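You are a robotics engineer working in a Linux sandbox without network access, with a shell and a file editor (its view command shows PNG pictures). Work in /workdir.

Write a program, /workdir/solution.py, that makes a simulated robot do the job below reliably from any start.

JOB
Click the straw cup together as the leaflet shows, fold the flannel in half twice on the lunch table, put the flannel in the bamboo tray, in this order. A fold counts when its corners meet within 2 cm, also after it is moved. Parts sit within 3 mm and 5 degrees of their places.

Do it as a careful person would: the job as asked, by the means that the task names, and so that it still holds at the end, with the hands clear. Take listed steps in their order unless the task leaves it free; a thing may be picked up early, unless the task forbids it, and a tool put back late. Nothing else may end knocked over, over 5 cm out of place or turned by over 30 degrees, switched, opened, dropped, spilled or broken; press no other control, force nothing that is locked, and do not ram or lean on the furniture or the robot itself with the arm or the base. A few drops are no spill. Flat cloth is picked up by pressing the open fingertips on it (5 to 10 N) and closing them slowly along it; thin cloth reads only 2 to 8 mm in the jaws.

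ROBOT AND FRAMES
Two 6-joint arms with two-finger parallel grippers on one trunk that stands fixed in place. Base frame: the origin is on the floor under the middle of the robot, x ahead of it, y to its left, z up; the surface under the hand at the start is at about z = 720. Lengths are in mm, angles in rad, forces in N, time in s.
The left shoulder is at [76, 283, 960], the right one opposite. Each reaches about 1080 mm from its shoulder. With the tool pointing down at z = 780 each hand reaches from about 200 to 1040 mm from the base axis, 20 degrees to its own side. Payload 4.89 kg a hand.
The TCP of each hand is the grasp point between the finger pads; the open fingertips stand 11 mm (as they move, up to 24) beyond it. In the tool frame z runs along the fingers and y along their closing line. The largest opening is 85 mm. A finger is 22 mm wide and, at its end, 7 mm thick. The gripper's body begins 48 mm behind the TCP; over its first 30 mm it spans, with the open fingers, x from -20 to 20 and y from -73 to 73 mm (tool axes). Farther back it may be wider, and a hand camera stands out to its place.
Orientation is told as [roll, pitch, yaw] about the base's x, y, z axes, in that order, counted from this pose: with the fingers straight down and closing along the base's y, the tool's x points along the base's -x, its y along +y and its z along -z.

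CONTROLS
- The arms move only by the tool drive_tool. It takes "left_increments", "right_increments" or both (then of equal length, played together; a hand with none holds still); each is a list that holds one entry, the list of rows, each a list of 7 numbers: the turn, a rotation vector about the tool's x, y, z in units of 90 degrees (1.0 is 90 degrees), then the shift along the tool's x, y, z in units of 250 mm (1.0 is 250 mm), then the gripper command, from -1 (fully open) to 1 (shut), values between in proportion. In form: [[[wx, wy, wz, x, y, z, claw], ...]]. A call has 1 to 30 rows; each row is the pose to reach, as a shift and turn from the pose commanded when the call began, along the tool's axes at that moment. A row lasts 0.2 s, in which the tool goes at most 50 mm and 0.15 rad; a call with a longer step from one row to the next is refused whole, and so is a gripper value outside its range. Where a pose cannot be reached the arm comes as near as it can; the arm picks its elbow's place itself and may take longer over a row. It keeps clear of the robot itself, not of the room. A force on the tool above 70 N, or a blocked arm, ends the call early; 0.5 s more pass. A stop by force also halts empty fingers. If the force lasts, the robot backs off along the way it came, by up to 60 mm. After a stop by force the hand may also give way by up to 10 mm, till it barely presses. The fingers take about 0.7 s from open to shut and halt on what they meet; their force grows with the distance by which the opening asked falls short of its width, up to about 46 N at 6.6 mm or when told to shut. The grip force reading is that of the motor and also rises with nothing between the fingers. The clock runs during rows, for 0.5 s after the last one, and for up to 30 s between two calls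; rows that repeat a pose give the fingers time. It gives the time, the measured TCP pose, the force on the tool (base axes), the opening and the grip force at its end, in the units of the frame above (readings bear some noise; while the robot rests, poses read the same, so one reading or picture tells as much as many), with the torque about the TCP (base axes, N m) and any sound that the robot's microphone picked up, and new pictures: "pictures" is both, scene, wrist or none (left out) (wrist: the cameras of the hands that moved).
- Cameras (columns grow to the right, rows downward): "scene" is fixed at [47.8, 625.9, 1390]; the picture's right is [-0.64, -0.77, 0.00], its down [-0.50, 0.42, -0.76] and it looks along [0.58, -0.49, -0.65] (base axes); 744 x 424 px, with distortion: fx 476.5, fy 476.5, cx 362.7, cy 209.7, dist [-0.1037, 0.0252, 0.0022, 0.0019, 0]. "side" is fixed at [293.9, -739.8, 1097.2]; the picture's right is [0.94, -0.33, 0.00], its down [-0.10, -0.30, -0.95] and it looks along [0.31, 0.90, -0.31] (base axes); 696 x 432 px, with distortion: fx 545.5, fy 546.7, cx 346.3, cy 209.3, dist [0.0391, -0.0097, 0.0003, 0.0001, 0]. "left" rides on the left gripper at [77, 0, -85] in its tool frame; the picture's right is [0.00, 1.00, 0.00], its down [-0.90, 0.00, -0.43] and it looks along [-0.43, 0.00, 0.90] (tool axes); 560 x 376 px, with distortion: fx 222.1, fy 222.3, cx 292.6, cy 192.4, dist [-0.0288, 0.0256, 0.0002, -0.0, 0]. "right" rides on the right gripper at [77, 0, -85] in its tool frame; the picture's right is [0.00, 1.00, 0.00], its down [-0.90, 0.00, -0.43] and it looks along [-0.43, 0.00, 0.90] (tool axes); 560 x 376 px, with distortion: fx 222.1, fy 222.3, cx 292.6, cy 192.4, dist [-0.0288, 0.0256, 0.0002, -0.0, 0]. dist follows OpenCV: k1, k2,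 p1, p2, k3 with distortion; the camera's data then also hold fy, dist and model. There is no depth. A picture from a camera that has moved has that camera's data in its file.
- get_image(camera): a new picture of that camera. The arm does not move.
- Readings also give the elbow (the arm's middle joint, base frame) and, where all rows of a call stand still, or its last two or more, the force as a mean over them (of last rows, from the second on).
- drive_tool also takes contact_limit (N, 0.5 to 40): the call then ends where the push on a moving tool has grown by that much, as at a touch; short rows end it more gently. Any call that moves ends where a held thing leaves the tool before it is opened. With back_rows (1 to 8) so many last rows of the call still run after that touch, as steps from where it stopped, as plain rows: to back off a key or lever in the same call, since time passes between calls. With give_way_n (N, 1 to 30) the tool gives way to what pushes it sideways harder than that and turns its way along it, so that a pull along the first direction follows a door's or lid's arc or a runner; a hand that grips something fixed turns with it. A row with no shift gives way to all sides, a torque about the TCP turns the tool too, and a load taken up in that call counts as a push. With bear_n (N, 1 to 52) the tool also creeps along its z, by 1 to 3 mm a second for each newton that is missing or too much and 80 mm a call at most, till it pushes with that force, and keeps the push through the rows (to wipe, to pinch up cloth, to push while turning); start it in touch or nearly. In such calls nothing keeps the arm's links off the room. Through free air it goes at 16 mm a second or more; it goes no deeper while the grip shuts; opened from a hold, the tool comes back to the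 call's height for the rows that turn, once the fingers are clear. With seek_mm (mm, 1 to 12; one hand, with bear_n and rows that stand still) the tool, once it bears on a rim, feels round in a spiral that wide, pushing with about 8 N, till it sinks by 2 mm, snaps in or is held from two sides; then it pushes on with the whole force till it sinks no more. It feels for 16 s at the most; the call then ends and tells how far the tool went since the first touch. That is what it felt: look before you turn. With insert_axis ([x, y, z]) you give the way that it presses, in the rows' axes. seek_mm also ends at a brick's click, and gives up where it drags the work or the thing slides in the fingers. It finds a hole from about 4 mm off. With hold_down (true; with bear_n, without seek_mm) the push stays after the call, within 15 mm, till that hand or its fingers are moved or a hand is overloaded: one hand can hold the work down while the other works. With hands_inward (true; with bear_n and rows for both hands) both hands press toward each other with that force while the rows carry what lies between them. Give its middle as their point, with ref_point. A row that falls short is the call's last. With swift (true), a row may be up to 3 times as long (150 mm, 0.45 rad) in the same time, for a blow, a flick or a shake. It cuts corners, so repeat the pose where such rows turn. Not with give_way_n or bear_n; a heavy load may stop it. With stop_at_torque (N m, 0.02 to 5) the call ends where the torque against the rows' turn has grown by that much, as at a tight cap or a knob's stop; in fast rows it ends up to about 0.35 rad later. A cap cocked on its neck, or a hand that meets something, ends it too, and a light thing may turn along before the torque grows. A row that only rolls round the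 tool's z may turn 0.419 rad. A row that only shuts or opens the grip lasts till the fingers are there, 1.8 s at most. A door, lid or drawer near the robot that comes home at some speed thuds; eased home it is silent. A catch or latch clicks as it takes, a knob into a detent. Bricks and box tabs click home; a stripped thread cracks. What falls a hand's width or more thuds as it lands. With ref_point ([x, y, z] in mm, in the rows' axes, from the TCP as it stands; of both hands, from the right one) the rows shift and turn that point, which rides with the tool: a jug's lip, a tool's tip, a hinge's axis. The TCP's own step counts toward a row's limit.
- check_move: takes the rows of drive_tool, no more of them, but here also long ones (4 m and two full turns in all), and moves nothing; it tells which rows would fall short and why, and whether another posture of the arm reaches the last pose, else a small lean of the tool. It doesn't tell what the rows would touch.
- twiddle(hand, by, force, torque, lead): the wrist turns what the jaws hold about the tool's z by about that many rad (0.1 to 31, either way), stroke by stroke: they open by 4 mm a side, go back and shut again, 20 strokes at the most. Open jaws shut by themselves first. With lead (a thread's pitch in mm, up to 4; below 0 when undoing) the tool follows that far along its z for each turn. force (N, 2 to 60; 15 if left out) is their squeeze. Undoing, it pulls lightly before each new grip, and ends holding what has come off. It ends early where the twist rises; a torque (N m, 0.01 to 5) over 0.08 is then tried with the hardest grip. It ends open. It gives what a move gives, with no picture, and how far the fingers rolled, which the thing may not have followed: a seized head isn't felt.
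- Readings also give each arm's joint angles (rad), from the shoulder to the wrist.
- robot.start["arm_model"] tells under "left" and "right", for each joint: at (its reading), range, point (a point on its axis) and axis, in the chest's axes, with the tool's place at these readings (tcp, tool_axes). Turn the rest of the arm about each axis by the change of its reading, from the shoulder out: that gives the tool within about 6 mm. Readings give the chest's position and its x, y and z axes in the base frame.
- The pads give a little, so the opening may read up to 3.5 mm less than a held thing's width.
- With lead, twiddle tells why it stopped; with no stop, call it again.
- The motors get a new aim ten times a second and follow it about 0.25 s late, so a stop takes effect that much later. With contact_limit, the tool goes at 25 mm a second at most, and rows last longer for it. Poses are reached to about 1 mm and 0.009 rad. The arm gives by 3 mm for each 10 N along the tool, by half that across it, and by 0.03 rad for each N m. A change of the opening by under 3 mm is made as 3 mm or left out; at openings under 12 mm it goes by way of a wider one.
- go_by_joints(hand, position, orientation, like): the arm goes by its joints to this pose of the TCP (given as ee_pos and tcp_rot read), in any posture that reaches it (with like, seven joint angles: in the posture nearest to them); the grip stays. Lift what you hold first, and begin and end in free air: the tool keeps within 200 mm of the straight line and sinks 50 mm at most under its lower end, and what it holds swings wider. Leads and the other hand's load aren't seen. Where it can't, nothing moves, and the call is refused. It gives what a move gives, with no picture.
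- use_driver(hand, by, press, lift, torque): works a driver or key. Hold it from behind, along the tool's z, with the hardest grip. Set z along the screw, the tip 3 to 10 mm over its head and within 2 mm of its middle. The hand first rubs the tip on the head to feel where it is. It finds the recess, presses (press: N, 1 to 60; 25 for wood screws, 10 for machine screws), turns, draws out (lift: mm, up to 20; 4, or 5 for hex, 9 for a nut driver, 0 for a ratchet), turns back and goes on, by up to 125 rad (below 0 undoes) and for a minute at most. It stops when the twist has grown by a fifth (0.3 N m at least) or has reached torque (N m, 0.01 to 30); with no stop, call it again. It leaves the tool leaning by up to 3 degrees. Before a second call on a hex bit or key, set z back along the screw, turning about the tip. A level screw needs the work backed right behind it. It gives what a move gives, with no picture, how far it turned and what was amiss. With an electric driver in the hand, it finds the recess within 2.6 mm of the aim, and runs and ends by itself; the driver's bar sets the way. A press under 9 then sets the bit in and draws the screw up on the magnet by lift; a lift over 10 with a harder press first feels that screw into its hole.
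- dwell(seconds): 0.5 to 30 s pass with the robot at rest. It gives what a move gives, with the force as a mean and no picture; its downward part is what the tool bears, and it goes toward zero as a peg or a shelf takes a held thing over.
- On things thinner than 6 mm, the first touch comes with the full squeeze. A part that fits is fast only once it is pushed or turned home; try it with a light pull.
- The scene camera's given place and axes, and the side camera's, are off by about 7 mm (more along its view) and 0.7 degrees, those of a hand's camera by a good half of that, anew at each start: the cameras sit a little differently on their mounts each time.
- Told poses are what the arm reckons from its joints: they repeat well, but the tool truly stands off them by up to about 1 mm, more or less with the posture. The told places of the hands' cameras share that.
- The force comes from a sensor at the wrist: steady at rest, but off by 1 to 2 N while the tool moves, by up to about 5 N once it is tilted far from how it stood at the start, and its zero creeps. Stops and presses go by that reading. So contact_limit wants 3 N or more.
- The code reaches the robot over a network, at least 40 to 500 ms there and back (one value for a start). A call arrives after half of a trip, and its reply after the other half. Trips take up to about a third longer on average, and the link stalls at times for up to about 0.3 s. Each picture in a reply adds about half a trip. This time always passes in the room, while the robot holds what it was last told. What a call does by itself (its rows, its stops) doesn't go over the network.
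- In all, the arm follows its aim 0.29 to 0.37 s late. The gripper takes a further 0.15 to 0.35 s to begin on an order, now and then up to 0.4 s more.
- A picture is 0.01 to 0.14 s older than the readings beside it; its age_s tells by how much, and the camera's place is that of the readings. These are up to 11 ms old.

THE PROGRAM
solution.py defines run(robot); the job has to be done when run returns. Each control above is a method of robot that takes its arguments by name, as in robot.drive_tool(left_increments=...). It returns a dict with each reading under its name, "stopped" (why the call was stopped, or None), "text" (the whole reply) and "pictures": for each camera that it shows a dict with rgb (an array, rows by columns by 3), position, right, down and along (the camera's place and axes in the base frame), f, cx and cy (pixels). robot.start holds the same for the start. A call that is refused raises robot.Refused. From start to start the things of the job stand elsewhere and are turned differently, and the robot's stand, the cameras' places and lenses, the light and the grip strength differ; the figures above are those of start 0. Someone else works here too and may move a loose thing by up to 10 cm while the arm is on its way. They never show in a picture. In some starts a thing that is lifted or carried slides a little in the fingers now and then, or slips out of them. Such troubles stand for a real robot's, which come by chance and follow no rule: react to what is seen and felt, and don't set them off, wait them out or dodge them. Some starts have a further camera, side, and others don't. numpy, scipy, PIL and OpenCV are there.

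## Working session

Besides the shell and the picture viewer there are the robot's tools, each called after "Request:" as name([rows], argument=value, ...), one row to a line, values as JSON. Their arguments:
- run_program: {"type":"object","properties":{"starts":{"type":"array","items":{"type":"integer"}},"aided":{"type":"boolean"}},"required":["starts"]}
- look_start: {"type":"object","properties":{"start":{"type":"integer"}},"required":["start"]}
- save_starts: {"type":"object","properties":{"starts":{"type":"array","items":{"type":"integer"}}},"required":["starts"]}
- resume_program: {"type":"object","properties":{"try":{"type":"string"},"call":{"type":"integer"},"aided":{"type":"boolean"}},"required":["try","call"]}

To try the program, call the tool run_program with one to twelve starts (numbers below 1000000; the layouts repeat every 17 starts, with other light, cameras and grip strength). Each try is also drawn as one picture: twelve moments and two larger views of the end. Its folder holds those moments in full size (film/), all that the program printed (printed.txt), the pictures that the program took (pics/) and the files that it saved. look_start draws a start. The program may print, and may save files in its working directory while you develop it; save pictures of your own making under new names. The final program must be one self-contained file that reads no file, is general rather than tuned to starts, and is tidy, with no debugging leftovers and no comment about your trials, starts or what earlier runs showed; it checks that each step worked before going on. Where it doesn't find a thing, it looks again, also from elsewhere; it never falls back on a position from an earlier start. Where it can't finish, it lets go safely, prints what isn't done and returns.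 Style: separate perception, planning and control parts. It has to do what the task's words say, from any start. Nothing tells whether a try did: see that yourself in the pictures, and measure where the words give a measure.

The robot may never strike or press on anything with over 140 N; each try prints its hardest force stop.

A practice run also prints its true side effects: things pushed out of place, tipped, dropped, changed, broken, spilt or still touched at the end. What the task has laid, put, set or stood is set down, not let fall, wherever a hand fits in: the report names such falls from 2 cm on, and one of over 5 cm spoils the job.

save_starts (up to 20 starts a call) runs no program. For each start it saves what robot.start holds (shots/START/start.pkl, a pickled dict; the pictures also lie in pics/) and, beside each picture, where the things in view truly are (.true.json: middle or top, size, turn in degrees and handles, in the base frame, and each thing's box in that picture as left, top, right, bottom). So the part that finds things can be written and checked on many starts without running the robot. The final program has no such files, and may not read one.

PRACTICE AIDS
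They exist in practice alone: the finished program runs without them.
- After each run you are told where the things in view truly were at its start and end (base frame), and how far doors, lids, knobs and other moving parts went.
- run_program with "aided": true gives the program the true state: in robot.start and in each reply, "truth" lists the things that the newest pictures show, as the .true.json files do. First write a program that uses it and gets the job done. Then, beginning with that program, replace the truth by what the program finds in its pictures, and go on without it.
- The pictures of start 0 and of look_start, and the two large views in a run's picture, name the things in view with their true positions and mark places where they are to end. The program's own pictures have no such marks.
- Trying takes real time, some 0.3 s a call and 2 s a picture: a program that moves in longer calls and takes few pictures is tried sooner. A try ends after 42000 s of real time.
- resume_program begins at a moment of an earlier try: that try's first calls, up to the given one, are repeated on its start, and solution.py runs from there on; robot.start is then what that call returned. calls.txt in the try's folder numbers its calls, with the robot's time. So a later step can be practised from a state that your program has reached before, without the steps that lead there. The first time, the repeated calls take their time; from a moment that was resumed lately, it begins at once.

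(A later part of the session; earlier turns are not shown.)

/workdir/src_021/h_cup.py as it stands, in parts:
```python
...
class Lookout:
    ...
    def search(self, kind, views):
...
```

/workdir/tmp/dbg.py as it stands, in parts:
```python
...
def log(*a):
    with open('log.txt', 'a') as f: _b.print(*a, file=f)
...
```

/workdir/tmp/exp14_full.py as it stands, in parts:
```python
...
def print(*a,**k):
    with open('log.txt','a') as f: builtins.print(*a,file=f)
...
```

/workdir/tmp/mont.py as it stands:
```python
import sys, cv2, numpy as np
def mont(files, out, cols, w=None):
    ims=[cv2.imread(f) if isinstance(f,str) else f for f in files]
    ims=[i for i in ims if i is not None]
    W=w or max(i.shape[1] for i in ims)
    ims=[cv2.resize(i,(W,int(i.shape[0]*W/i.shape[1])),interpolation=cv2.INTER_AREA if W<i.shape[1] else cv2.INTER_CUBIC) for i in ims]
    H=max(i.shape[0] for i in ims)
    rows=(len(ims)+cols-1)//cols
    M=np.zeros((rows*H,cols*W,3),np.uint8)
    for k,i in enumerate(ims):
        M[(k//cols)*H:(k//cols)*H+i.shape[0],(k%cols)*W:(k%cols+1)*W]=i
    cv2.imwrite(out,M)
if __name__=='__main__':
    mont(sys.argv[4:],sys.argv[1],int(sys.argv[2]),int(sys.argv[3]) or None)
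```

```bash
cd /workdir; cat tmp/dbg.py; sed -n '/>> fold_once/,$p' runs/023_start81/log.txt | cut -c1-260 | head -90
```

```text
# ======== debugging tail ========
import time as _time, builtins as _b, traceback as _tb
np.set_printoptions(precision=1, suppress=True, linewidth=250)
_T = {}; _T0 = _time.time(); _RIG = []
_TN = dict(holder='holder', liner='liner', band='band', lid='lid', straw='blue', mouthpiece='mouth', cover='green')
def log(*a):
    with open('log.txt', 'a') as f: _b.print(*a, file=f)
def _truth(n):
    return next((t for k, t in _T.items() if n in k), None)
def _l(v, d=1): return np.round(np.asarray(v, float), d).tolist()
def _fmt(x):
    if isinstance(x, Kind): return x.name
    if isinstance(x, Body):
        t = _truth(_TN[x.kind.name]); s = f'{x.kind.name} mid {_l(x.middle)} ax {_l(x.axis, 3)}'
        if t and np.linalg.norm(x.foot) > 250:
            s += f" ERR {_l(x.point(36 if x.kind is HOLDER else x.kind.height / 2) - np.array(t['centre']) + 720 * Z)} tilt {x.tilt:.0f}/{t['tilt']}"
        return s
    if isinstance(x, Way): return f'Way({_l(x.place)} yaw {attitude(x.axes, 0)[1]:.0f} lean {angle_between(-Z, x.axes[:, 2]):.0f})'
    if isinstance(x, Patch): return f'Patch(whole {x.whole} area {x.area / 292 ** 2:.3f} c {_l(x.centre[:2], 0)} hd {x.heading:.1f} sides {_l(x.sides(), 0)} rag {x.raggedness():.0f} corners {_l(x.corners()[:, :2], 0)})'
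    if isinstance(x, Rectangle): return f'Rect({_l(x.centre)} {x.heading})'
    if isinstance(x, Tip): return f'Tip({_l(x.place[:2], 0)} {heading(x.inward):.0f} f{x.fault:.0f})'
    if isinstance(x, (tuple, list)): return '(' + ', '.join(_fmt(y) for y in x) + ')'
    if isinstance(x, np.ndarray): return str(_l(x))
    if isinstance(x, float): return f'{x:.2f}'
    if isinstance(x, Arm): return x.side
    if isinstance(x, (int, bool, str, type(None), np.bool_)): return str(x)
    return '.'
def _cloth(tag):
    t = _truth('flannel')
    if t:
        C = np.array(t['own_corners']); log(f'   CLOTH {tag}', _l(C - 720 * Z, 0), 'open', t['lies_open'], 'top', t['top_z'] - 720, 'c', t['centre'][:2], 'max', round(max(distance(a, b) for a in C for b in C)))
def _trace(owner, name, after=None):
    f = owner[name] if isinstance(owner, dict) else getattr(owner, name)
    def g(*a, **k):
        if not isinstance(owner, dict): log(f'>> {name}', *(_fmt(x) for x in a[1:]))
        try: r = f(*a, **k)
        except Trouble as e:
            log(f'!! {name}: {e}'); raise
        if r is not None or isinstance(owner, dict): log(f'<< {name}', _fmt(a[0]) if isinstance(owner, dict) else '', _fmt(r))
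        if after: after(a, r)
        return r
    if isinstance(owner, dict): owner[name] = g
    else: setattr(owner, name, g)
_play = Rig._play
def _play2(s, poses, lenient, **o):
    r = _play(s, poses, lenient, **o); R = s.readings
    for t in R.get('truth', []): _T[t['name']] = t
    extra = ' | '.join(l for l in R['text'].split('\n') if not any(k in l.split(':')[0] for k in ('time_s', 'ee_pos', 'tcp_rot', 'contact_force', 'mean force', 'ft_torque', 'finger_gap', 'grip_force', 'joint angles', 'elbow', 'joints allow', 'chest', 'stops so far', 'stopped')))
    for a, w in poses.items():
        log(f"   {R['time_s']} {a.side[0]} n{len(w)} {_l(w[-1].place)} > {_l(a.tcp)} y{a.yaw:.0f} l{angle_between(-Z, a.tool_axes[:, 2]):.0f} F{_l(a.force)} g{a.gap}/{R[a.side + '_grip_force']}", *o.values(), str(r or '')[:75], extra)
    return r
Rig._play = _play2
def _parts(a, r):
    for n, k in _TN.items():
        t = _truth(k)
        if t: log('   TRUE', n, _l(np.array(t['centre']) - 720 * Z, 0), t['yaw'], t['tilt'], _l(np.array(t['foot_top_z']) - 720, 0))
def _one(a, r):
    k = a[1].kind if isinstance(a[1], Body) else a[1]; arm = a[0].arm
    if isinstance(r, Body): log('   HELD', _fmt(r.carried(arm.tcp, arm.tool_axes)))
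    else: log('   SEEN', _fmt(a[0].scene.bodies[k]))
def _surveyed(a, r):
    s = a[0].scene; t = _truth('lunch'); log('   EDGE', s.edge, t and s.edge - t['top'][0], 'board', _fmt(s.board), _truth('board') and _truth('board')['centre'], 'mount', _l(a[0].arm.camera.mount * [1, 1, 1, 57, 57, 57], 2), 'table', a[0].rig.table_height)
    for b in s.bodies.values(): log('   SEEN', _fmt(b))
_ag = agreement
def _ag2(b, views, lowest=None):
    import sys
    r = _ag(b, views, lowest)
    if sys._getframe(1).f_code.co_name in ('sight_cup', 'is_still_there'): log(f'   AGREE {r:.2f}', _fmt(b))
    return r
agreement = _ag2
for _n in ('search', 'search_seated', 'find_flannel', 'find_rectangle'): _trace(globals(), _n)
_trace(Lookout, 'survey', _surveyed); _trace(Lookout, 'take_stock', _surveyed); _trace(CupJob, 'bring_over_cup', _one); _trace(CupJob, 'assemble', _parts); _trace(Lookout, 'sight_cup', _one); _trace(CupJob, 'aim_straw', _one)
for _n in ('look_closely', 'search_widely'): _trace(Lookout, _n)
for _n in ('reach_for', 'move_holder', 'pick_up', 'lower_into_cup', 'press_from_above', 'add', 'take_back', 'lay_aside'): _trace(CupJob, _n)
for _n in ('let_go', 'feel_for_hole', 'tap_for_hole', 'press'): _trace(Arm, _n)
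_trace(FlannelJob, 'observe', lambda a, r: _cloth('seen'))
for _n in ('corners_to_lift', 'spread', 'fold_once', 'fold_again', 'put_in_tray', 'feel_heights', 'pinch'): _trace(FlannelJob, _n)
_trace(FlannelJob, 'find_tray', lambda a, r: log('   TRUE tray', _truth('bamboo') and (_truth('bamboo')['centre'], _truth('bamboo')['yaw'] % 90)))
_run = run
def run(robot):
    for t in robot.start.get('truth', []): _T[t['name']] = t
    try: _MAIN(robot)
    except Exception: log(_tb.format_exc()); raise
    finally: log('REAL', round(_time.time() - _T0))
_MAIN = _run
>> fold_once
>> pinch . 11
   169.1 l n15 [698.1, 107.6, 54.0] > [697.5, 107.2, 53.5] y-90 l3 F[-0.3, 0.4, 0.0] g62.4/0.0  
   169.1 r n15 [701.1, -86.3, 54.0] > [701.7, -86.0, 54.8] y90 l3 F[-0.1, -1.0, 1.6] g61.6/0.1  
>> feel_heights left .
   170.2 l n2 [698.1, 107.6, 38.0] > [697.3, 107.3, 37.5] y-90 l3 F[0.0, 0.0, 0.1] g62.4/0.0  
   172.3 l n12 [698.1, 107.6, 3.0] > [697.4, 107.6, 23.9] y-90 l3 F[-0.2, 0.3, 1.7] g62.4/0.9 3.5 stopped in row 7 (left hand): the force on the tool changed by as much as w 
   173.5 l n2 [701.9, 107.5, 30.5] > [702.2, 107.4, 30.7] y-90 l10 F[-0.5, -0.2, -1.2] g62.4/0.0  
   175.0 l n12 [701.9, 107.5, -4.5] > [702.0, 107.7, 24.6] y-91 l10 F[0.0, 0.0, 0.2] g62.4/0.1 3.5 stopped in row 4 (left hand): the force on the tool changed by as much as w 
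<< feel_heights  (3.95, 0.08)
>> feel_heights right .
   176.1 r n2 [701.1, -86.3, 38.0] > [701.4, -86.1, 38.7] y90 l3 F[-0.7, 0.0, 1.2] g61.6/0.1  
   178.3 r n12 [701.1, -86.3, 3.0] > [701.6, -86.1, 23.4] y89 l3 F[-0.1, 0.1, 3.4] g61.9/0.7 3.5 stopped in row 8 (right hand): the force on the tool changed by as much as  
   179.5 r n2 [704.9, -86.3, 30.0] > [705.1, -86.4, 29.4] y90 l10 F[0.0, -0.4, 0.1] g61.6/0.2  
   181.0 r n12 [704.9, -86.3, -5.0] > [705.7, -86.3, 23.2] y89 l10 F[0.3, -0.6, 1.7] g61.6/0.0 3.5 stopped in row 4 (right hand): the force on the tool changed by as much as  
<< feel_heights  (3.45, -1.32)
   184.8 l n11 [677.0, 107.7, 23.3] > [678.0, 106.5, 26.8] y-90 l7 F[2.4, -1.5, 7.7] g6.0/30.1  
   184.8 r n11 [680.1, -86.2, 22.8] > [679.8, -85.0, 26.0] y90 l7 F[0.1, 2.8, 6.5] g4.7/39.8  
   185.9 l n2 [677.0, 107.7, 38.3] > [677.1, 107.1, 38.4] y-90 l7 F[-0.6, -1.6, -0.4] g6.0/28.8  
   185.9 r n2 [680.1, -86.2, 37.8] > [679.4, -86.1, 37.6] y90 l8 F[0.3, 1.7, 0.2] g4.4/39.4  
<< pinch  3.95
   190.1 l n17 [465.1, 109.0, 37.5] > [464.3, 108.8, 38.1] y-90 l45 F[-2.1, -0.3, 3.3] g5.2/26.3  
   190.1 r n17 [468.0, -84.8, 37.5] > [467.0, -85.3, 37.7] y90 l45 F[-1.1, 1.7, 1.9] g4.4/39.7  
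   194.1 l n15 [441.0, 109.2, 140.7] > [440.8, 109.5, 140.8] y-90 l15 F[-0.8, -0.4, -0.8] g74.9/0.1  
   194.1 r n15 [443.9, -84.6, 140.7] > [442.9, -85.5, 142.0] y90 l15 F[-0.5, 0.0, 0.9] g74.9/0.0  
>> observe right [513.0, 5.4, 0.0] 7 330
   197.8 l n15 [548.0, 325.4, 250.0] > [547.7, 325.6, 249.7] y0 l0 F[-0.6, 0.2, -0.2] g84.8/0.1  
   201.8 r n16 [577.4, 5.4, 235.1] > [577.2, 5.5, 235.2] y0 l8 F[0.5, -0.5, 0.1] g85.3/0.1 wrist  
<< find_flannel . Patch(whole True area 0.508 c [500.0, 13.0] hd 5.0 sides [291.0, 147.0, 300.0, 145.0] rag 9 corners [[414.0, 157.0], [440.0, -134.0], [587.0, -135.0], [559.0, 163.0]])
<< observe  Patch(whole True area 0.508 c [500.0, 13.0] hd 5.0 sides [291.0, 147.0, 300.0, 145.0] rag 9 corners [[414.0, 157.0], [440.0, -134.0], [587.0, -135.0], [559.0, 163.0]])
   CLOTH seen [[434.0, 161.0, 3.0], [442.0, -133.0, 3.0], [436.0, -129.0, 11.0], [412.0, 149.0, 3.0]] open 0.51 top 20.0 c [500.0, 13.0] max 294
>> fold_again
   204.7 r n10 [548.0, -314.6, 250.0] > [548.9, -314.8, 250.4] y-0 l0 F[-0.7, -0.1, 0.9] g85.3/0.1  
>> pinch . 11
   208.3 l n14 [488.0, -107.1, 56.2] > [487.7, -107.7, 56.9] y6 l0 F[-0.5, 0.4, -0.1] g61.9/0.1  
>> feel_heights left .
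   209.5 l n2 [488.0, -107.1, 40.2] > [487.9, -107.2, 40.6] y6 l0 F[-0.3, 0.3, 0.1] g61.9/0.1  
   211.7 l n12 [488.0, -107.1, 5.2] > [488.0, -107.5, 25.5] y6 l0 F[-0.6, -0.2, 2.7] g61.9/0.5 3.5 stopped in row 8 (left hand): the force on the tool changed by as much as w 
   212.8 l n2 [488.3, -110.5, 31.8] > [488.0, -110.0, 31.3] y6 l13 F[0.0, 0.1, -0.6] g61.9/0.0  
   214.3 l n12 [488.3, -110.5, -3.2] > [488.0, -110.5, 26.2] y6 l13 F[0.4, -0.3, 0.5] g61.9/0.1 3.5 stopped in row 4 (left hand): the force on the tool changed by as much as w 
<< feel_heights  (7.31, -0.30)
   217.6 l n11 [485.8, -85.1, 26.7] > [487.0, -86.3, 30.4] y6 l7 F[-0.7, -3.8, 8.1] g9.6/39.5  
   218.8 l n2 [485.8, -85.1, 41.7] > [485.9, -84.8, 41.3] y6 l7 F[0.3, -0.1, -0.3] g9.6/39.5  
<< pinch  7.31
   223.2 l n18 [463.9, 131.4, 38.3] > [464.4, 131.9, 39.1] y6 l60 F[-4.2, 1.0, 0.0] g8.3/34.7  
   227.1 l n15 [461.2, 157.7, 153.3] > [461.8, 158.1, 153.8] y6 l30 F[-1.9, 1.0, -1.3] g75.1/0.1  
>> observe left [500.7, 80.6, 0.0] 12 300
   229.7 l n9 [565.1, 80.6, 205.1] > [565.6, 80.5, 205.4] y-0 l8 F[-0.5, 0.9, -0.5] g85.3/0.1 wrist  
<< find_flannel . Patch(whole True area 0.252 c [491.0, 104.0] hd 8.8 sides [153.0, 143.0, 142.0, 148.0] rag 10 corners [[409.0, 173.0], [428.0, 21.0], [569.0, 42.0], [557.0, 183.0]])
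<< observe  Patch(whole True area 0.252 c [491.0, 104.0] hd 8.8 sides [153.0, 143.0, 142.0, 148.0] rag 10 corners [[409.0, 173.0], [428.0, 21.0], [569.0, 42.0], [557.0, 183.0]])
   CLOTH seen [[432.0, 164.0, 3.0], [405.0, 147.0, 24.0], [411.0, 171.0, 8.0], [408.0, 152.0, 3.0]] open 0.28 top 36.0 c [489.0, 98.0] max 32
>> put_in_tray
>> find_tray
   232.8 l n11 [647.4, 355.4, 305.1] > [648.4, 355.5, 305.8] y0 l8 F[-0.4, 0.4, -0.4] g85.3/0.0 wrist  
<< find_rectangle (.) Rect([537.8, 384.5, 18.0] 85.0)
<< find_tray  Rect([537.8, 384.5, 18.0] 85.0)
   TRUE tray ([535.0, 386.0, 729.0], 84.0)
>> observe left [490.5, 103.8, 0.0] 12 300
   236.4 l n11 [554.9, 103.8, 205.1] > [555.9, 104.0, 205.1] y0 l8 F[-0.4, 0.3, -0.2] g85.3/0.0 wrist  
<< find_flannel . Patch(whole True area 0.252 c [490.0, 104.0] hd 9.4 sides [155.0, 143.0, 141.0, 147.0] rag 9 corners [[409.0, 174.0], [429.0, 20.0], [570.0, 42.0], [556.0, 182.0]])
<< observe  Patch(whole True area 0.252 c [490.0, 104.0] hd 9.4 sides [155.0, 143.0, 141.0, 147.0] rag 9 corners [[409.0, 174.0], [429.0, 20.0], [570.0, 42.0], [556.0, 182.0]])
   CLOTH seen [[432.0, 164.0, 3.0], [405.0, 147.0, 24.0], [411.0, 171.0, 8.0], [408.0, 152.0, 3.0]] open 0.28 top 36.0 c [489.0, 98.0] max 32
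>> pinch .
   239.5 l n11 [434.2, 155.4, 54.5] > [434.8, 155.8, 55.0] y54 l6 F[-0.2, 0.2, -0.1] g85.3/0.1  
>> feel_heights left .
   240.7 l n2 [434.2, 155.4, 38.5] > [435.3, 155.9, 38.9] y54 l6 F[-1.0, 0.5, 0.8] g85.3/0.1  
   243.2 l n12 [434.2, 155.4, 3.5] > [435.6, 156.1, 19.4] y54 l7 F[-1.1, -0.1, 3.3] g85.5/0.3 3.5 stopped in row 10 (left hand): the force on the tool changed by as much as  
   244.4 l n2 [433.9, 155.7, 25.6] > [432.9, 155.5, 25.1] y54 l16 F[-0.8, 0.4, -0.6] g85.3/0.0  
   245.6 l n12 [433.9, 155.7, -9.4] > [433.4, 156.1, 23.6] y54 l16 F[-0.7, 0.0, 1.0] g85.3/0.0 3.5 stopped in row 3 (left hand): the force on the tool changed by as much as w 
<< feel_heights  (12.94, -1.08)
   249.8 l n15 [455.2, 140.4, 27.4] > [454.8, 140.3, 29.8] y54 l30 F[-3.9, 2.6, 6.9] g9.1/39.5  
   250.9 l n2 [455.2, 140.4, 42.4] > [454.4, 140.6, 42.3] y54 l30 F[-1.2, 0.4, -0.1] g9.1/38.9  
<< pinch  12.94
   253.3 l n8 [466.1, 132.6, 61.4] > [465.9, 132.3, 61.4] y54 l9 F[0.2, 0.4, -0.1] g8.8/38.3 wrist  
   CLOTH lifted [[463.0, 139.0, 39.0], [457.0, 112.0, 93.0], [460.0, 135.0, 43.0], [447.0, 119.0, 43.0]] open 0.22 top 93.0 c [486.0, 102.0] max 28
   258.4 l n21 [571.7, 400.9, 45.4] > [571.6, 401.0, 46.5] y-50 l10 F[-0.3, 0.4, 3.7] g8.8/36.8  
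   261.1 l n10 [593.1, 418.8, 93.3] > [592.4, 418.7, 93.4] y-50 l10 F[-0.2, 0.3, -0.3] g70.7/0.1  
>> find_tray
   264.3 l n12 [647.4, 355.4, 305.1] > [646.3, 356.6, 305.2] y0 l8 F[-0.6, 0.0, 0.0] g85.3/0.1 wrist  
<< find_rectangle (.) Rect([537.8, 384.5, 18.0] 85.0)
<< find_tray  Rect([537.8, 384.5, 18.0] 85.0)
   TRUE tray ([535.0, 386.0, 729.0], 84.0)
>> observe left [537.8, 384.5, 0.0] 12 300
   267.1 l n7 [602.2, 384.5, 205.1] > [601.0, 385.1, 204.7] y0 l8 F[-0.4, 0.0, 0.4] g85.3/0.0 wrist  
<< find_flannel . Patch(whole True area 0.267 c [538.0, 387.0] hd 0.0 sides [141.0, 148.0, 162.0, 161.0] rag 23 corners [[459.0, 462.0], [462.0, 321.0], [609.0, 300.0], [620.0, 462.0]])
<< observe  Patch(whole True area 0.267 c [538.0, 387.0] hd 0.0 sides [141.0, 148.0, 162.0, 161.0] rag 23 corners [[459.0, 462.0], [462.0, 321.0], [609.0, 300.0], [620.0, 462.0]])
   CLOTH seen [[599.0, 423.0, 8.0], [593.0, 464.0, 22.0], [613.0, 439.0, 8.0], [598.0, 454.0, 8.0]] open 0.27 top 40.0 c [532.0, 385.0] max 41
REAL 1794
```

```bash
cd /workdir; python3 tmp/mont.py tmp/m.png 3 1680 runs/023_start81/pics/0{70,89}_right.png runs/023_start81/pics/10[2-9]_left.png runs/023_start81/pics/11*_left.png; ls runs/023_start81/pics | tail -20; ls runs/023_start81/film
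```

```text
040_left.json
040_left.png
041_left.json
041_left.png
068_right.json
068_right.png
087_right.json
087_right.png
100_left.json
100_left.png
101_left.json
101_left.png
102_left.json
102_left.png
112_left.json
112_left.png
115_left.json
115_left.png
117_left.json
117_left.png
00_0s.png
01_24s.png
02_60s.png
03_79s.png
04_93s.png
05_113s.png
06_129s.png
07_157s.png
08_175s.png
09_208s.png
10_236s.png
11_267s.png[ WARN:0@0.012] global loadsave.cpp:275 findDecoder imread_('runs/023_start81/pics/070_right.png'): can't open/read file: check file path/integrity
[ WARN:0@0.012] global loadsave.cpp:275 findDecoder imread_('runs/023_start81/pics/089_right.png'): can't open/read file: check file path/integrity
```

```bash
cd /workdir; cat tmp/mont.py; python3 tmp/mont.py tmp/m.png 3 560 runs/023_start81/pics/0{68,87}_right.png runs/023_start81/pics/10[02]_left.png runs/023_start81/pics/11[27]_left.png
```

```text
import sys, cv2, numpy as np
def mont(files, out, cols, w=None):
    ims=[cv2.imread(f) if isinstance(f,str) else f for f in files]
    ims=[i for i in ims if i is not None]
    W=w or max(i.shape[1] for i in ims)
    ims=[cv2.resize(i,(W,int(i.shape[0]*W/i.shape[1])),interpolation=cv2.INTER_AREA if W<i.shape[1] else cv2.INTER_CUBIC) for i in ims]
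    H=max(i.shape[0] for i in ims)
    rows=(len(ims)+cols-1)//cols
    M=np.zeros((rows*H,cols*W,3),np.uint8)
    for k,i in enumerate(ims):
        M[(k//cols)*H:(k//cols)*H+i.shape[0],(k%cols)*W:(k%cols+1)*W]=i
    cv2.imwrite(out,M)
if __name__=='__main__':
    mont(sys.argv[4:],sys.argv[1],int(sys.argv[2]),int(sys.argv[3]) or None)
```

View /workdir/tmp/m.png

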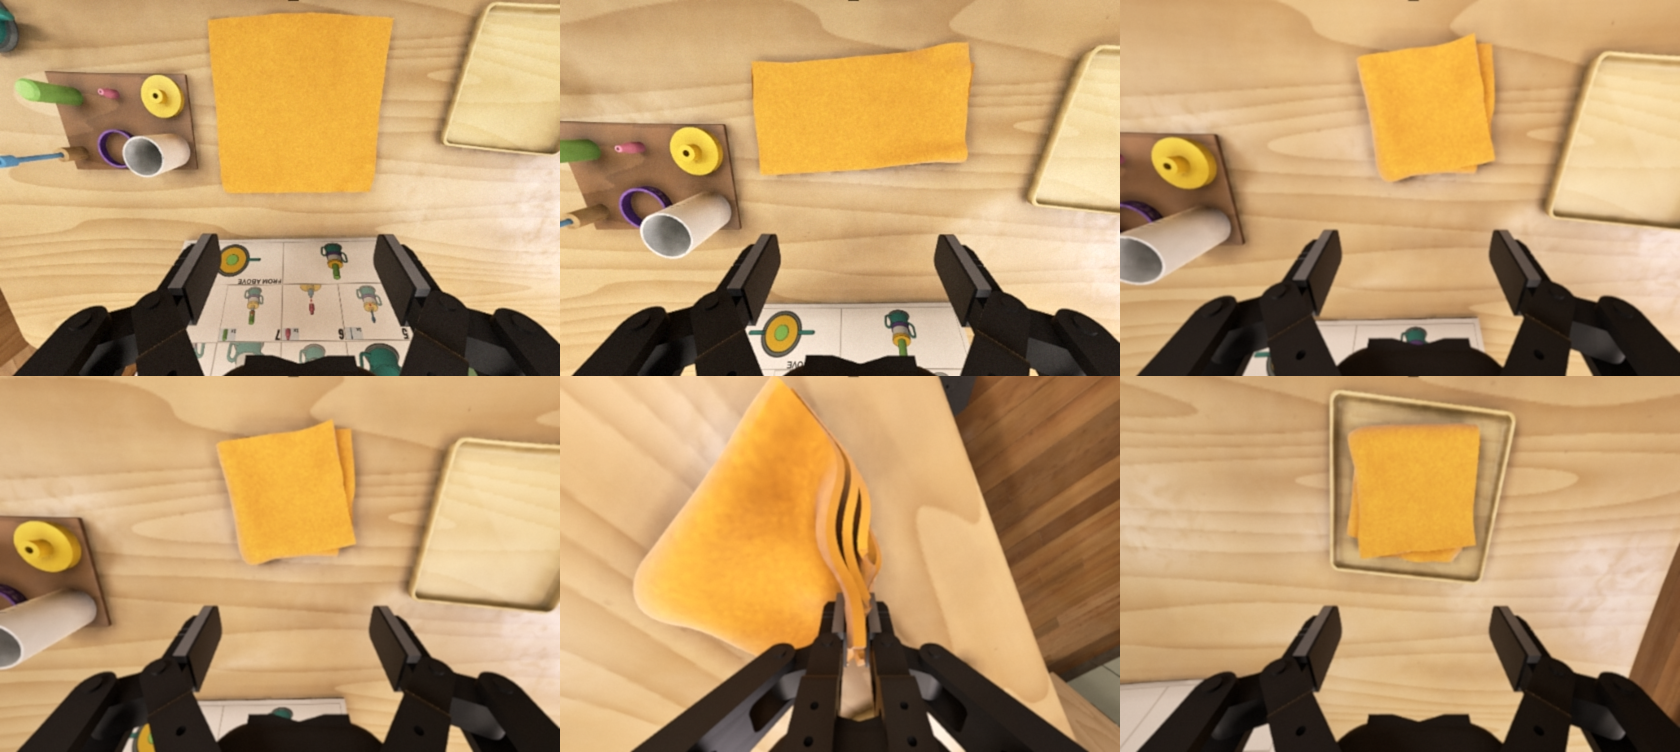

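```bash
cd /workdir; cat > tmp/fs4.py <<'E'
import sys,glob,re,numpy as np
np.set_printoptions(precision=0,suppress=True,linewidth=200)
for b in sys.argv[1:]:
  for d in sorted(glob.glob(f'/workdir/runs/{b}_start*')):
    T=open(d+'/log.txt').read()
    if '>> fold_again' not in T: continue
    a=T.index('>> fold_once'); e=T.index('>> fold_again')
    pre=T[:a].strip().split('\n'); mid=T[a:e].strip().split('\n')
    get=lambda l: np.array(eval(re.search(r'\[\[.*?\]\]',l)[0]))
    C0=get(pre[-1]); S=get(pre[-2].split('corners')[1]); C1=get(mid[-1])
    c0=C0.mean(0); idx=[int(np.argmax((C0-c0)@v)) for v in ([-1,1,0],[-1,-1,0],[1,-1,0],[1,1,0])]
    C0,C1=C0[idx],C1[idx]
    i=next(k for k,l in enumerate(mid) if l.startswith('<< pinch'))
    g=lambda l: re.search(r' g([\d.]+)/',l)[1]
    p=lambda l: np.array(eval(re.search(r'> (\[.*?\])',l)[1]))
    print(d[-11:],'seen-true',(S-C0[:,:2]).astype(int).tolist(),'near moved',(C1-C0)[:2,:2].astype(int).tolist(),'z0',C0[:,2].astype(int).tolist(),'\n    L gap',g(mid[i-2]),g(mid[i+1]),'depth',(C0[3]-p(mid[i-2]))[:2].round(),'end',(C1[3]-p(mid[i+1]))[:2].round(),C1[3,2],' R gap',g(mid[i-1]),g(mid[i+2]),'depth',(C0[2]-p(mid[i-1]))[:2].round(),'end',(C1[2]-p(mid[i+2]))[:2].round(),C1[2,2])
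E
python3 tmp/fs4.py 023
```

```text
023_start68 seen-true [[-4, 2], [-8, 3], [2, -4], [1, 9]] near moved [[0, 2], [0, 3]] z0 [3, 4, 3, 8] 
    L gap 6.5 4.8 depth [40. 41.] end [-42.  36.] 7.0  R gap 4.3 4.1 depth [ 45. -46.] end [-36. -43.] 12.0
023_start70 seen-true [[-4, -1], [-5, -2], [7, -4], [1, 5]] near moved [[7, 0], [5, 1]] z0 [3, 4, 3, 3] 
    L gap 5.2 5.2 depth [44. 43.] end [28. 49.] 25.0  R gap 5.2 4.8 depth [ 36. -50.] end [ 19. -46.] 22.0
023_start71 seen-true [[-5, 1], [-6, -2], [6, -2], [0, 9]] near moved [[2, 2], [2, 1]] z0 [3, 4, 3, 6] 
    L gap 4.1 4.1 depth [43. 42.] end [-39.  38.] 9.0  R gap 4.9 4.3 depth [ 39. -48.] end [-30. -48.] 13.0
023_start73 seen-true [[-4, -2], [-3, -3], [7, -5], [2, 3]] near moved [[-2, -2], [-3, -1]] z0 [3, 4, 3, 5] 
    L gap 4.5 3.8 depth [41. 45.] end [-33.  45.] 12.0  R gap 4.5 4.5 depth [ 39. -46.] end [-42. -42.] 14.0
023_start74 seen-true [[-5, -2], [-7, -1], [5, -5], [0, 8]] near moved [[-1, -2], [3, 0]] z0 [3, 4, 3, 7] 
    L gap 7.1 4.0 depth [43. 42.] end [-25.  42.] 9.0  R gap 4.3 4.3 depth [ 41. -46.] end [-33. -43.] 9.0
023_start79 seen-true [[-2, 0], [-7, -1], [5, -8], [2, 5]] near moved [[4, 0], [-4, 3]] z0 [3, 4, 3, 7] 
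    L gap 5.2 3.7 depth [39. 46.] end [-28.  44.] 10.0  R gap 4.8 4.4 depth [ 43. -41.] end [-41. -42.] 9.0
023_start80 seen-true [[-4, -1], [-7, 0], [7, -3], [0, 8]] near moved [[0, 4], [-7, 3]] z0 [3, 4, 3, 5] 
    L gap 4.8 4.5 depth [42. 42.] end [-39.  36.] 10.0  R gap 4.5 4.5 depth [ 38. -49.] end [-38. -44.] 14.0
023_start81 seen-true [[-7, -2], [-6, -1], [3, -5], [-1, 4]] near moved [[2, 0], [7, 1]] z0 [3, 4, 3, 7] 
    L gap 6.0 5.2 depth [44. 46.] end [-52.  40.] 3.0  R gap 4.4 4.4 depth [ 43. -45.] end [-31. -44.] 11.0
023_start82 seen-true [[-4, 0], [-4, -2], [5, -2], [-3, 12]] near moved [[-9, -3], [6, -2]] z0 [3, 4, 3, 9] 
    L gap 6.0 6.0 depth [44. 39.] end [-46.  36.] 9.0  R gap 4.4 4.4 depth [ 42. -46.] end [-29. -49.] 13.0
023_start83 seen-true [[-6, -1], [-5, -3], [8, -3], [-2, 7]] near moved [[0, -3], [5, -2]] z0 [3, 4, 3, 7] 
    L gap 5.2 4.8 depth [44. 42.] end [-43.  36.] 6.0  R gap 4.5 4.0 depth [ 39. -48.] end [-36. -45.] 14.0
023_start84 seen-true [[-6, 2], [-7, -1], [3, -6], [2, 10]] near moved [[-9, -2], [1, -2]] z0 [3, 4, 3, 6] 
    L gap 4.0 3.6 depth [41. 40.] end [-43.  37.] 9.0  R gap 4.4 4.4 depth [ 43. -43.] end [-37. -44.] 11.0
```

```bash
cd /workdir; ls tmp | tr '\n' ' '; cat tmp/nocup.py; grep -n -E '^>> |^REAL' runs/023_start81/log.txt | head -20; sed -n '/>> spread/,/>> fold_once/p' runs/023_start81/log.txt | cut -c1-170; cat runs/022_start0/printed.txt | head; for d in runs/023*; do echo $d $(grep REAL $d/log.txt) $(tail -1 $d/calls.txt | cut -c1-60); done; nproc
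```

```text
a.png a.txt an11.py b.png b.txt build.py camlib.py cases.py col.py cuponly.py dbg.py drop.py e1.py e10.py e11.py e12.py e13.py e14.py e15.py e2.py e3.py e4.py e5.py e6.py e7.py e8.py e9.py ed.py ev.py exp10.py exp11.py exp12.py exp13.py exp14.py exp14_full.py exp7.py exp8.py exp9.py explib.py fs2.py fs3.py fs4.py fsum.sh geo.py lib.py logtool.py m.png mock.py mont.py nocup.py o.png o1.txt o2.txt pinchview.py plib.py reach.py src_before_e6 sum.sh t1.py t10.py t11.py t12.py t13.py t14.py t15.py t16.py t2.py t20.py t21.py t22.py t23.py t24.py t3.py t4.py t5.py t6.py t7.py t8.py t9.py var.py 

CupJob.assemble = lambda s: None
_HOLD = [[649,-45],[673,-20],[623,-55],[764,-62],[733,-114],[703,-32],[713,-18],[690,-163],[749,29],[707,-201],[752,-77],[714,-121],[682,9],[603,-72],[623,-136],[709,-54]]
def _layout():
    c = _truth('holder')['centre'][:2]; d = [distance(c, h) for h in _HOLD]
    return int(np.argmin(d)) if min(d) < 5 else 16
class _Cap(BaseException): pass
_play3 = Rig._play
def _play4(s, *a, **k):
    if s.readings['time_s'] > _CAP: log('!! CAP'); raise _Cap()
    return _play3(s, *a, **k)
Rig._play = _play4
_CAP = 480
def _MAIN(robot):
    _variant(_layout())
    try: _run(robot)
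    except _Cap: pass
3:>> survey
43:>> move_holder
44:>> reach_for holder
45:>> look_closely holder
60:>> look_closely holder
66:>> spread
67:>> observe left [598.0, 145.4, 0.0]
73:>> corners_to_lift
78:>> observe left [553.0, -9.6, 0.0]
87:>> pinch . 9
89:>> feel_heights right .
98:>> pinch . 9
100:>> feel_heights left .
117:>> observe right [593.0, 5.4, 0.0]
123:>> fold_once
124:>> pinch . 11
127:>> feel_heights left .
133:>> feel_heights right .
148:>> observe right [513.0, 5.4, 0.0] 7 330
154:>> fold_again
>> spread
>> observe left [598.0, 145.4, 0.0]
   93.5 r n16 [548.0, -314.6, 250.0] > [548.2, -314.6, 249.8] y-0 l0 F[0.4, 0.1, 0.9] g84.8/0.0  
   96.0 l n9 [662.4, 145.4, 325.1] > [661.5, 145.3, 324.8] y-0 l8 F[-1.0, 1.6, 0.0] g85.3/0.1 wrist  
<< find_flannel . Patch(whole True area 0.352 c [613.0, 160.0] hd -5.7 sides [221.0, 348.0, 60.0, 211.0] rag 59 corners [[551.0, 236.0], [441.0, 44.0], [771.0, 155.0], [7
<< observe  Patch(whole True area 0.352 c [613.0, 160.0] hd -5.7 sides [221.0, 348.0, 60.0, 211.0] rag 59 corners [[551.0, 236.0], [441.0, 44.0], [771.0, 155.0], [761.0, 
   CLOTH seen [[499.0, 157.0, 3.0], [582.0, 83.0, 3.0], [771.0, 176.0, 3.0], [561.0, 251.0, 5.0]] open 0.38 top 55.0 c [595.0, 145.0] max 273
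>> corners_to_lift
   100.0 l n15 [612.7, 159.6, 75.0] > [612.4, 159.7, 75.0] y70 l0 F[0.3, -0.2, -0.1] g85.3/0.1  
   104.0 l n17 [612.7, 159.6, 8.0] > [612.6, 159.3, 18.9] y70 l0 F[-0.7, 0.1, 2.3] g85.5/0.4 4 stopped in row 17 (left hand): the force on the tool changed by as much as 
   107.2 l n12 [528.0, -9.6, 21.4] > [528.0, -9.3, 20.4] y25 l0 F[-0.3, 0.9, 0.8] g85.3/0.0  
   108.3 l n2 [528.0, -9.6, 71.4] > [528.0, -9.3, 70.4] y25 l0 F[-0.4, -0.3, -0.4] g85.3/0.1  
>> observe left [553.0, -9.6, 0.0]
   110.9 l n9 [617.4, -9.6, 265.1] > [617.2, -9.6, 263.9] y0 l8 F[0.0, 0.9, -0.4] g85.3/0.1 wrist  
<< find_flannel . Patch(whole False area 0.391 c [539.0, 1.0] hd 41.9 sides [313.0, 72.0, 220.0, 208.0] rag 36 corners [[365.0, 9.0], [650.0, -121.0], [670.0, -52.0], [53
   112.9 l n5 [603.4, 0.7, 300.1] > [604.0, -0.3, 298.8] y-0 l8 F[-0.2, 0.8, -0.3] g85.3/0.0 wrist  
<< find_flannel . Patch(whole True area 0.393 c [539.0, 0.0] hd 41.9 sides [305.0, 67.0, 233.0, 208.0] rag 25 corners [[366.0, 7.0], [644.0, -119.0], [678.0, -61.0], [537
<< observe  Patch(whole True area 0.393 c [539.0, 0.0] hd 41.9 sides [305.0, 67.0, 233.0, 208.0] rag 25 corners [[366.0, 7.0], [644.0, -119.0], [678.0, -61.0], [537.0, 12
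   CLOTH seen [[445.0, 62.0, 3.0], [461.0, -36.0, 3.0], [654.0, -110.0, 3.0], [534.0, 124.0, 6.0]] open 0.42 top 51.0 c [514.0, -3.0] max 271
<< corners_to_lift  (Tip([653.0, -107.0] 126 f10), Tip([535.0, 121.0] -98 f11))
   115.9 l n10 [548.0, 325.4, 250.0] > [548.6, 325.0, 250.2] y0 l0 F[-0.2, 0.1, 0.0] g85.3/0.0  
>> pinch . 9
   118.5 r n9 [642.8, -95.5, 51.1] > [642.3, -95.1, 50.7] y41 l2 F[-0.4, 0.2, 0.7] g74.1/0.0  
>> feel_heights right .
   119.7 r n2 [642.8, -95.5, 35.1] > [642.2, -95.6, 35.0] y41 l2 F[-0.2, 0.0, 0.6] g74.1/0.1  
   121.8 r n12 [642.8, -95.5, 0.1] > [642.4, -95.2, 19.9] y41 l2 F[-0.5, -0.3, 1.9] g74.1/0.3 3.5 stopped in row 8 (right hand): the force on the tool changed by as much 
   123.0 r n2 [644.4, -97.3, 26.4] > [644.4, -97.7, 26.2] y41 l9 F[0.5, -1.1, 0.7] g74.1/0.0  
   124.5 r n12 [644.4, -97.3, -8.6] > [644.6, -97.6, 20.4] y41 l9 F[-0.1, -0.4, 2.1] g74.1/0.0 3.5 stopped in row 5 (right hand): the force on the tool changed by as much
<< feel_heights  (3.75, -1.26)
   129.3 r n13 [626.2, -76.5, 22.7] > [626.7, -76.8, 24.9] y41 l13 F[1.6, -0.2, 5.9] g3.6/39.7  
   130.4 r n2 [626.2, -76.5, 37.7] > [625.7, -76.6, 37.3] y41 l13 F[1.1, -0.5, 1.0] g3.6/39.9  
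<< pinch  3.75
>> pinch . 9
   133.0 l n9 [534.2, 105.2, 51.1] > [532.2, 105.5, 50.4] y-3 l2 F[-0.7, 0.1, 0.1] g74.4/0.0  
>> feel_heights left .
   134.2 l n2 [534.2, 105.2, 35.1] > [534.9, 105.9, 35.4] y-3 l2 F[-1.0, -0.1, 0.8] g74.4/0.1  
   136.4 l n12 [534.2, 105.2, 0.1] > [535.1, 106.0, 19.8] y-3 l2 F[0.2, 0.4, 1.3] g74.4/0.6 3.5 stopped in row 8 (left hand): the force on the tool changed by as much as 
   137.6 l n2 [534.3, 107.7, 26.3] > [533.4, 107.5, 26.5] y-3 l9 F[-0.8, 0.1, -0.4] g74.4/0.0  
   139.0 l n12 [534.3, 107.7, -8.7] > [533.6, 107.5, 21.3] y-3 l9 F[-0.7, 0.4, 1.0] g74.4/0.0 3.5 stopped in row 4 (left hand): the force on the tool changed by as much a
<< feel_heights  (3.65, -0.36)
   143.0 l n13 [532.8, 78.9, 23.2] > [533.9, 79.6, 25.9] y-3 l10 F[-0.6, 2.4, 7.3] g6.0/31.2  
   144.2 l n2 [532.8, 78.9, 38.2] > [532.9, 79.0, 37.6] y-3 l10 F[-0.6, 0.4, -0.8] g6.0/31.0  
<< pinch  3.65
   147.6 l n13 [503.0, 100.4, 350.0] > [504.5, 100.6, 350.2] y-70 l0 F[-0.2, 0.4, -0.9] g5.7/30.5  
   147.6 r n13 [503.0, -89.6, 350.0] > [503.5, -90.2, 350.1] y70 l0 F[0.3, -0.5, 0.9] g3.6/39.5  
   149.9 l n24 [503.0, 170.4, 350.0] > [504.1, 119.3, 350.0] y-70 l0 F[0.2, -1.8, -0.3] g5.7/30.0 3 stopped in row 9 (right hand): the force on the tool changed by as muc
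   149.9 r n24 [503.0, -159.6, 350.0] > [503.1, -107.5, 349.7] y70 l0 F[0.1, 1.6, 1.4] g3.6/39.6 3 stopped in row 9 (right hand): the force on the tool changed by as much
   156.8 l n30 [676.0, 108.3, 34.0] > [675.0, 108.3, 33.7] y-45 l0 F[-0.1, 0.3, 1.7] g5.7/30.3  
   156.8 r n30 [676.0, -96.5, 34.0] > [676.4, -95.7, 34.2] y45 l0 F[0.3, 0.4, 0.4] g3.6/39.9  
   159.6 l n7 [676.0, 108.3, 124.0] > [675.3, 108.1, 123.3] y-45 l0 F[0.2, 0.1, -0.5] g29.6/0.0  
   159.6 r n7 [676.0, -96.5, 124.0] > [676.1, -95.8, 124.3] y45 l0 F[0.0, -1.1, 0.6] g30.4/0.1  
>> observe right [593.0, 5.4, 0.0]
   162.3 l n10 [548.0, 325.4, 250.0] > [548.0, 324.9, 250.4] y0 l0 F[-0.2, 0.5, -0.5] g85.3/0.0  
   165.1 r n10 [657.4, 5.4, 325.1] > [657.5, 4.9, 326.3] y-0 l8 F[0.5, -1.1, -0.1] g84.8/0.2 wrist  
<< find_flannel . Patch(whole True area 1.015 c [575.0, 11.0] hd -0.3 sides [294.0, 296.0, 294.0, 296.0] rag 7 corners [[425.0, 159.0], [429.0, -135.0], [725.0, -136.0], 
<< observe  Patch(whole True area 1.015 c [575.0, 11.0] hd -0.3 sides [294.0, 296.0, 294.0, 296.0] rag 7 corners [[425.0, 159.0], [429.0, -135.0], [725.0, -136.0], [720.0
   CLOTH seen [[432.0, 161.0, 3.0], [435.0, -134.0, 4.0], [722.0, -131.0, 3.0], [721.0, 153.0, 7.0]] open 0.98 top 10.0 c [577.0, 11.0] max 412
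>> fold_once
295 -95 60 left hand would fall short: row 10, 11, 12, 13, 14, 15, 16 (row 10: the arm would meet the robot's body; short by 6.0 mm and 0.035 rad; another posture of the arm reaches the last pose) right hand would fall short: row 10, 11, 12, 13, 14, 15, 16, 17 (row 10: the arm would meet the robot's body; short by 12.0 mm and 0.052 rad; an
295 -95 45 every row is in reach
295 105 60 left hand would fall short: row 10, 11, 12, 13, 14, 15, 16, 17 (row 10: the arm would meet the robot's body; short by 12.0 mm and 0.052 rad; no clear posture reaches the last pose from here; it does with the tool turned by [0.105, 0.175, 0.157] rad about the base axes) right hand would fall short: row 10, 11, 12, 13, 14, 15, 16 
295 105 45 left hand would fall short: row 16, 17 (row 16: the arm would meet the robot's body; short by 26.0 mm and 0.0 rad; no clear posture reaches the last pose from here; it does with the tool turned by [0.0, 0.262, 0.0] rad about the base axes)
350 -95 60 left hand would fall short: row 11, 12, 15, 16, 17 (row 11: the arm would meet the robot's body; short by 9.0 mm and 0.017 rad; another posture of the arm reaches the last pose) right hand would fall short: row 11, 12, 15, 16, 17 (row 11: the arm would meet the robot's body; short by 19.0 mm and 0.017 rad; another posture of the
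350 -95 45 every row is in reach
350 105 60 left hand would fall short: row 11, 12, 13, 14, 15, 16, 17 (row 11: the arm would meet the robot's body; short by 21.0 mm and 0.017 rad; another posture of the arm reaches the last pose) right hand would fall short: row 11, 12, 15, 16, 17 (row 11: the arm would meet the robot's body; short by 8.0 mm and 0.0 rad; another posture 
350 105 45 every row is in reach
445 -95 60 every row is in reach
445 -95 45 every row is in reach
runs/023_start68 REAL 1881 92 292.6 s drive_tool
runs/023_start70 REAL 2116 104 344.5 s drive_tool
runs/023_start71 REAL 1749 92 272.5 s drive_tool
runs/023_start73 REAL 1788 90 267.8 s drive_tool
runs/023_start74 REAL 1836 104 304.1 s drive_tool
runs/023_start75 REAL 2252 106 363.1 s drive_tool
runs/023_start79 REAL 1974 97 322.4 s drive_tool
runs/023_start80 REAL 2141 102 360.1 s drive_tool
runs/023_start81 REAL 1794 90 267.1 s drive_tool
runs/023_start82 REAL 1799 92 272.6 s drive_tool
runs/023_start83 REAL 1697 91 262.3 s drive_tool
runs/023_start84 REAL 1868 91 282.8 s drive_tool
2
```

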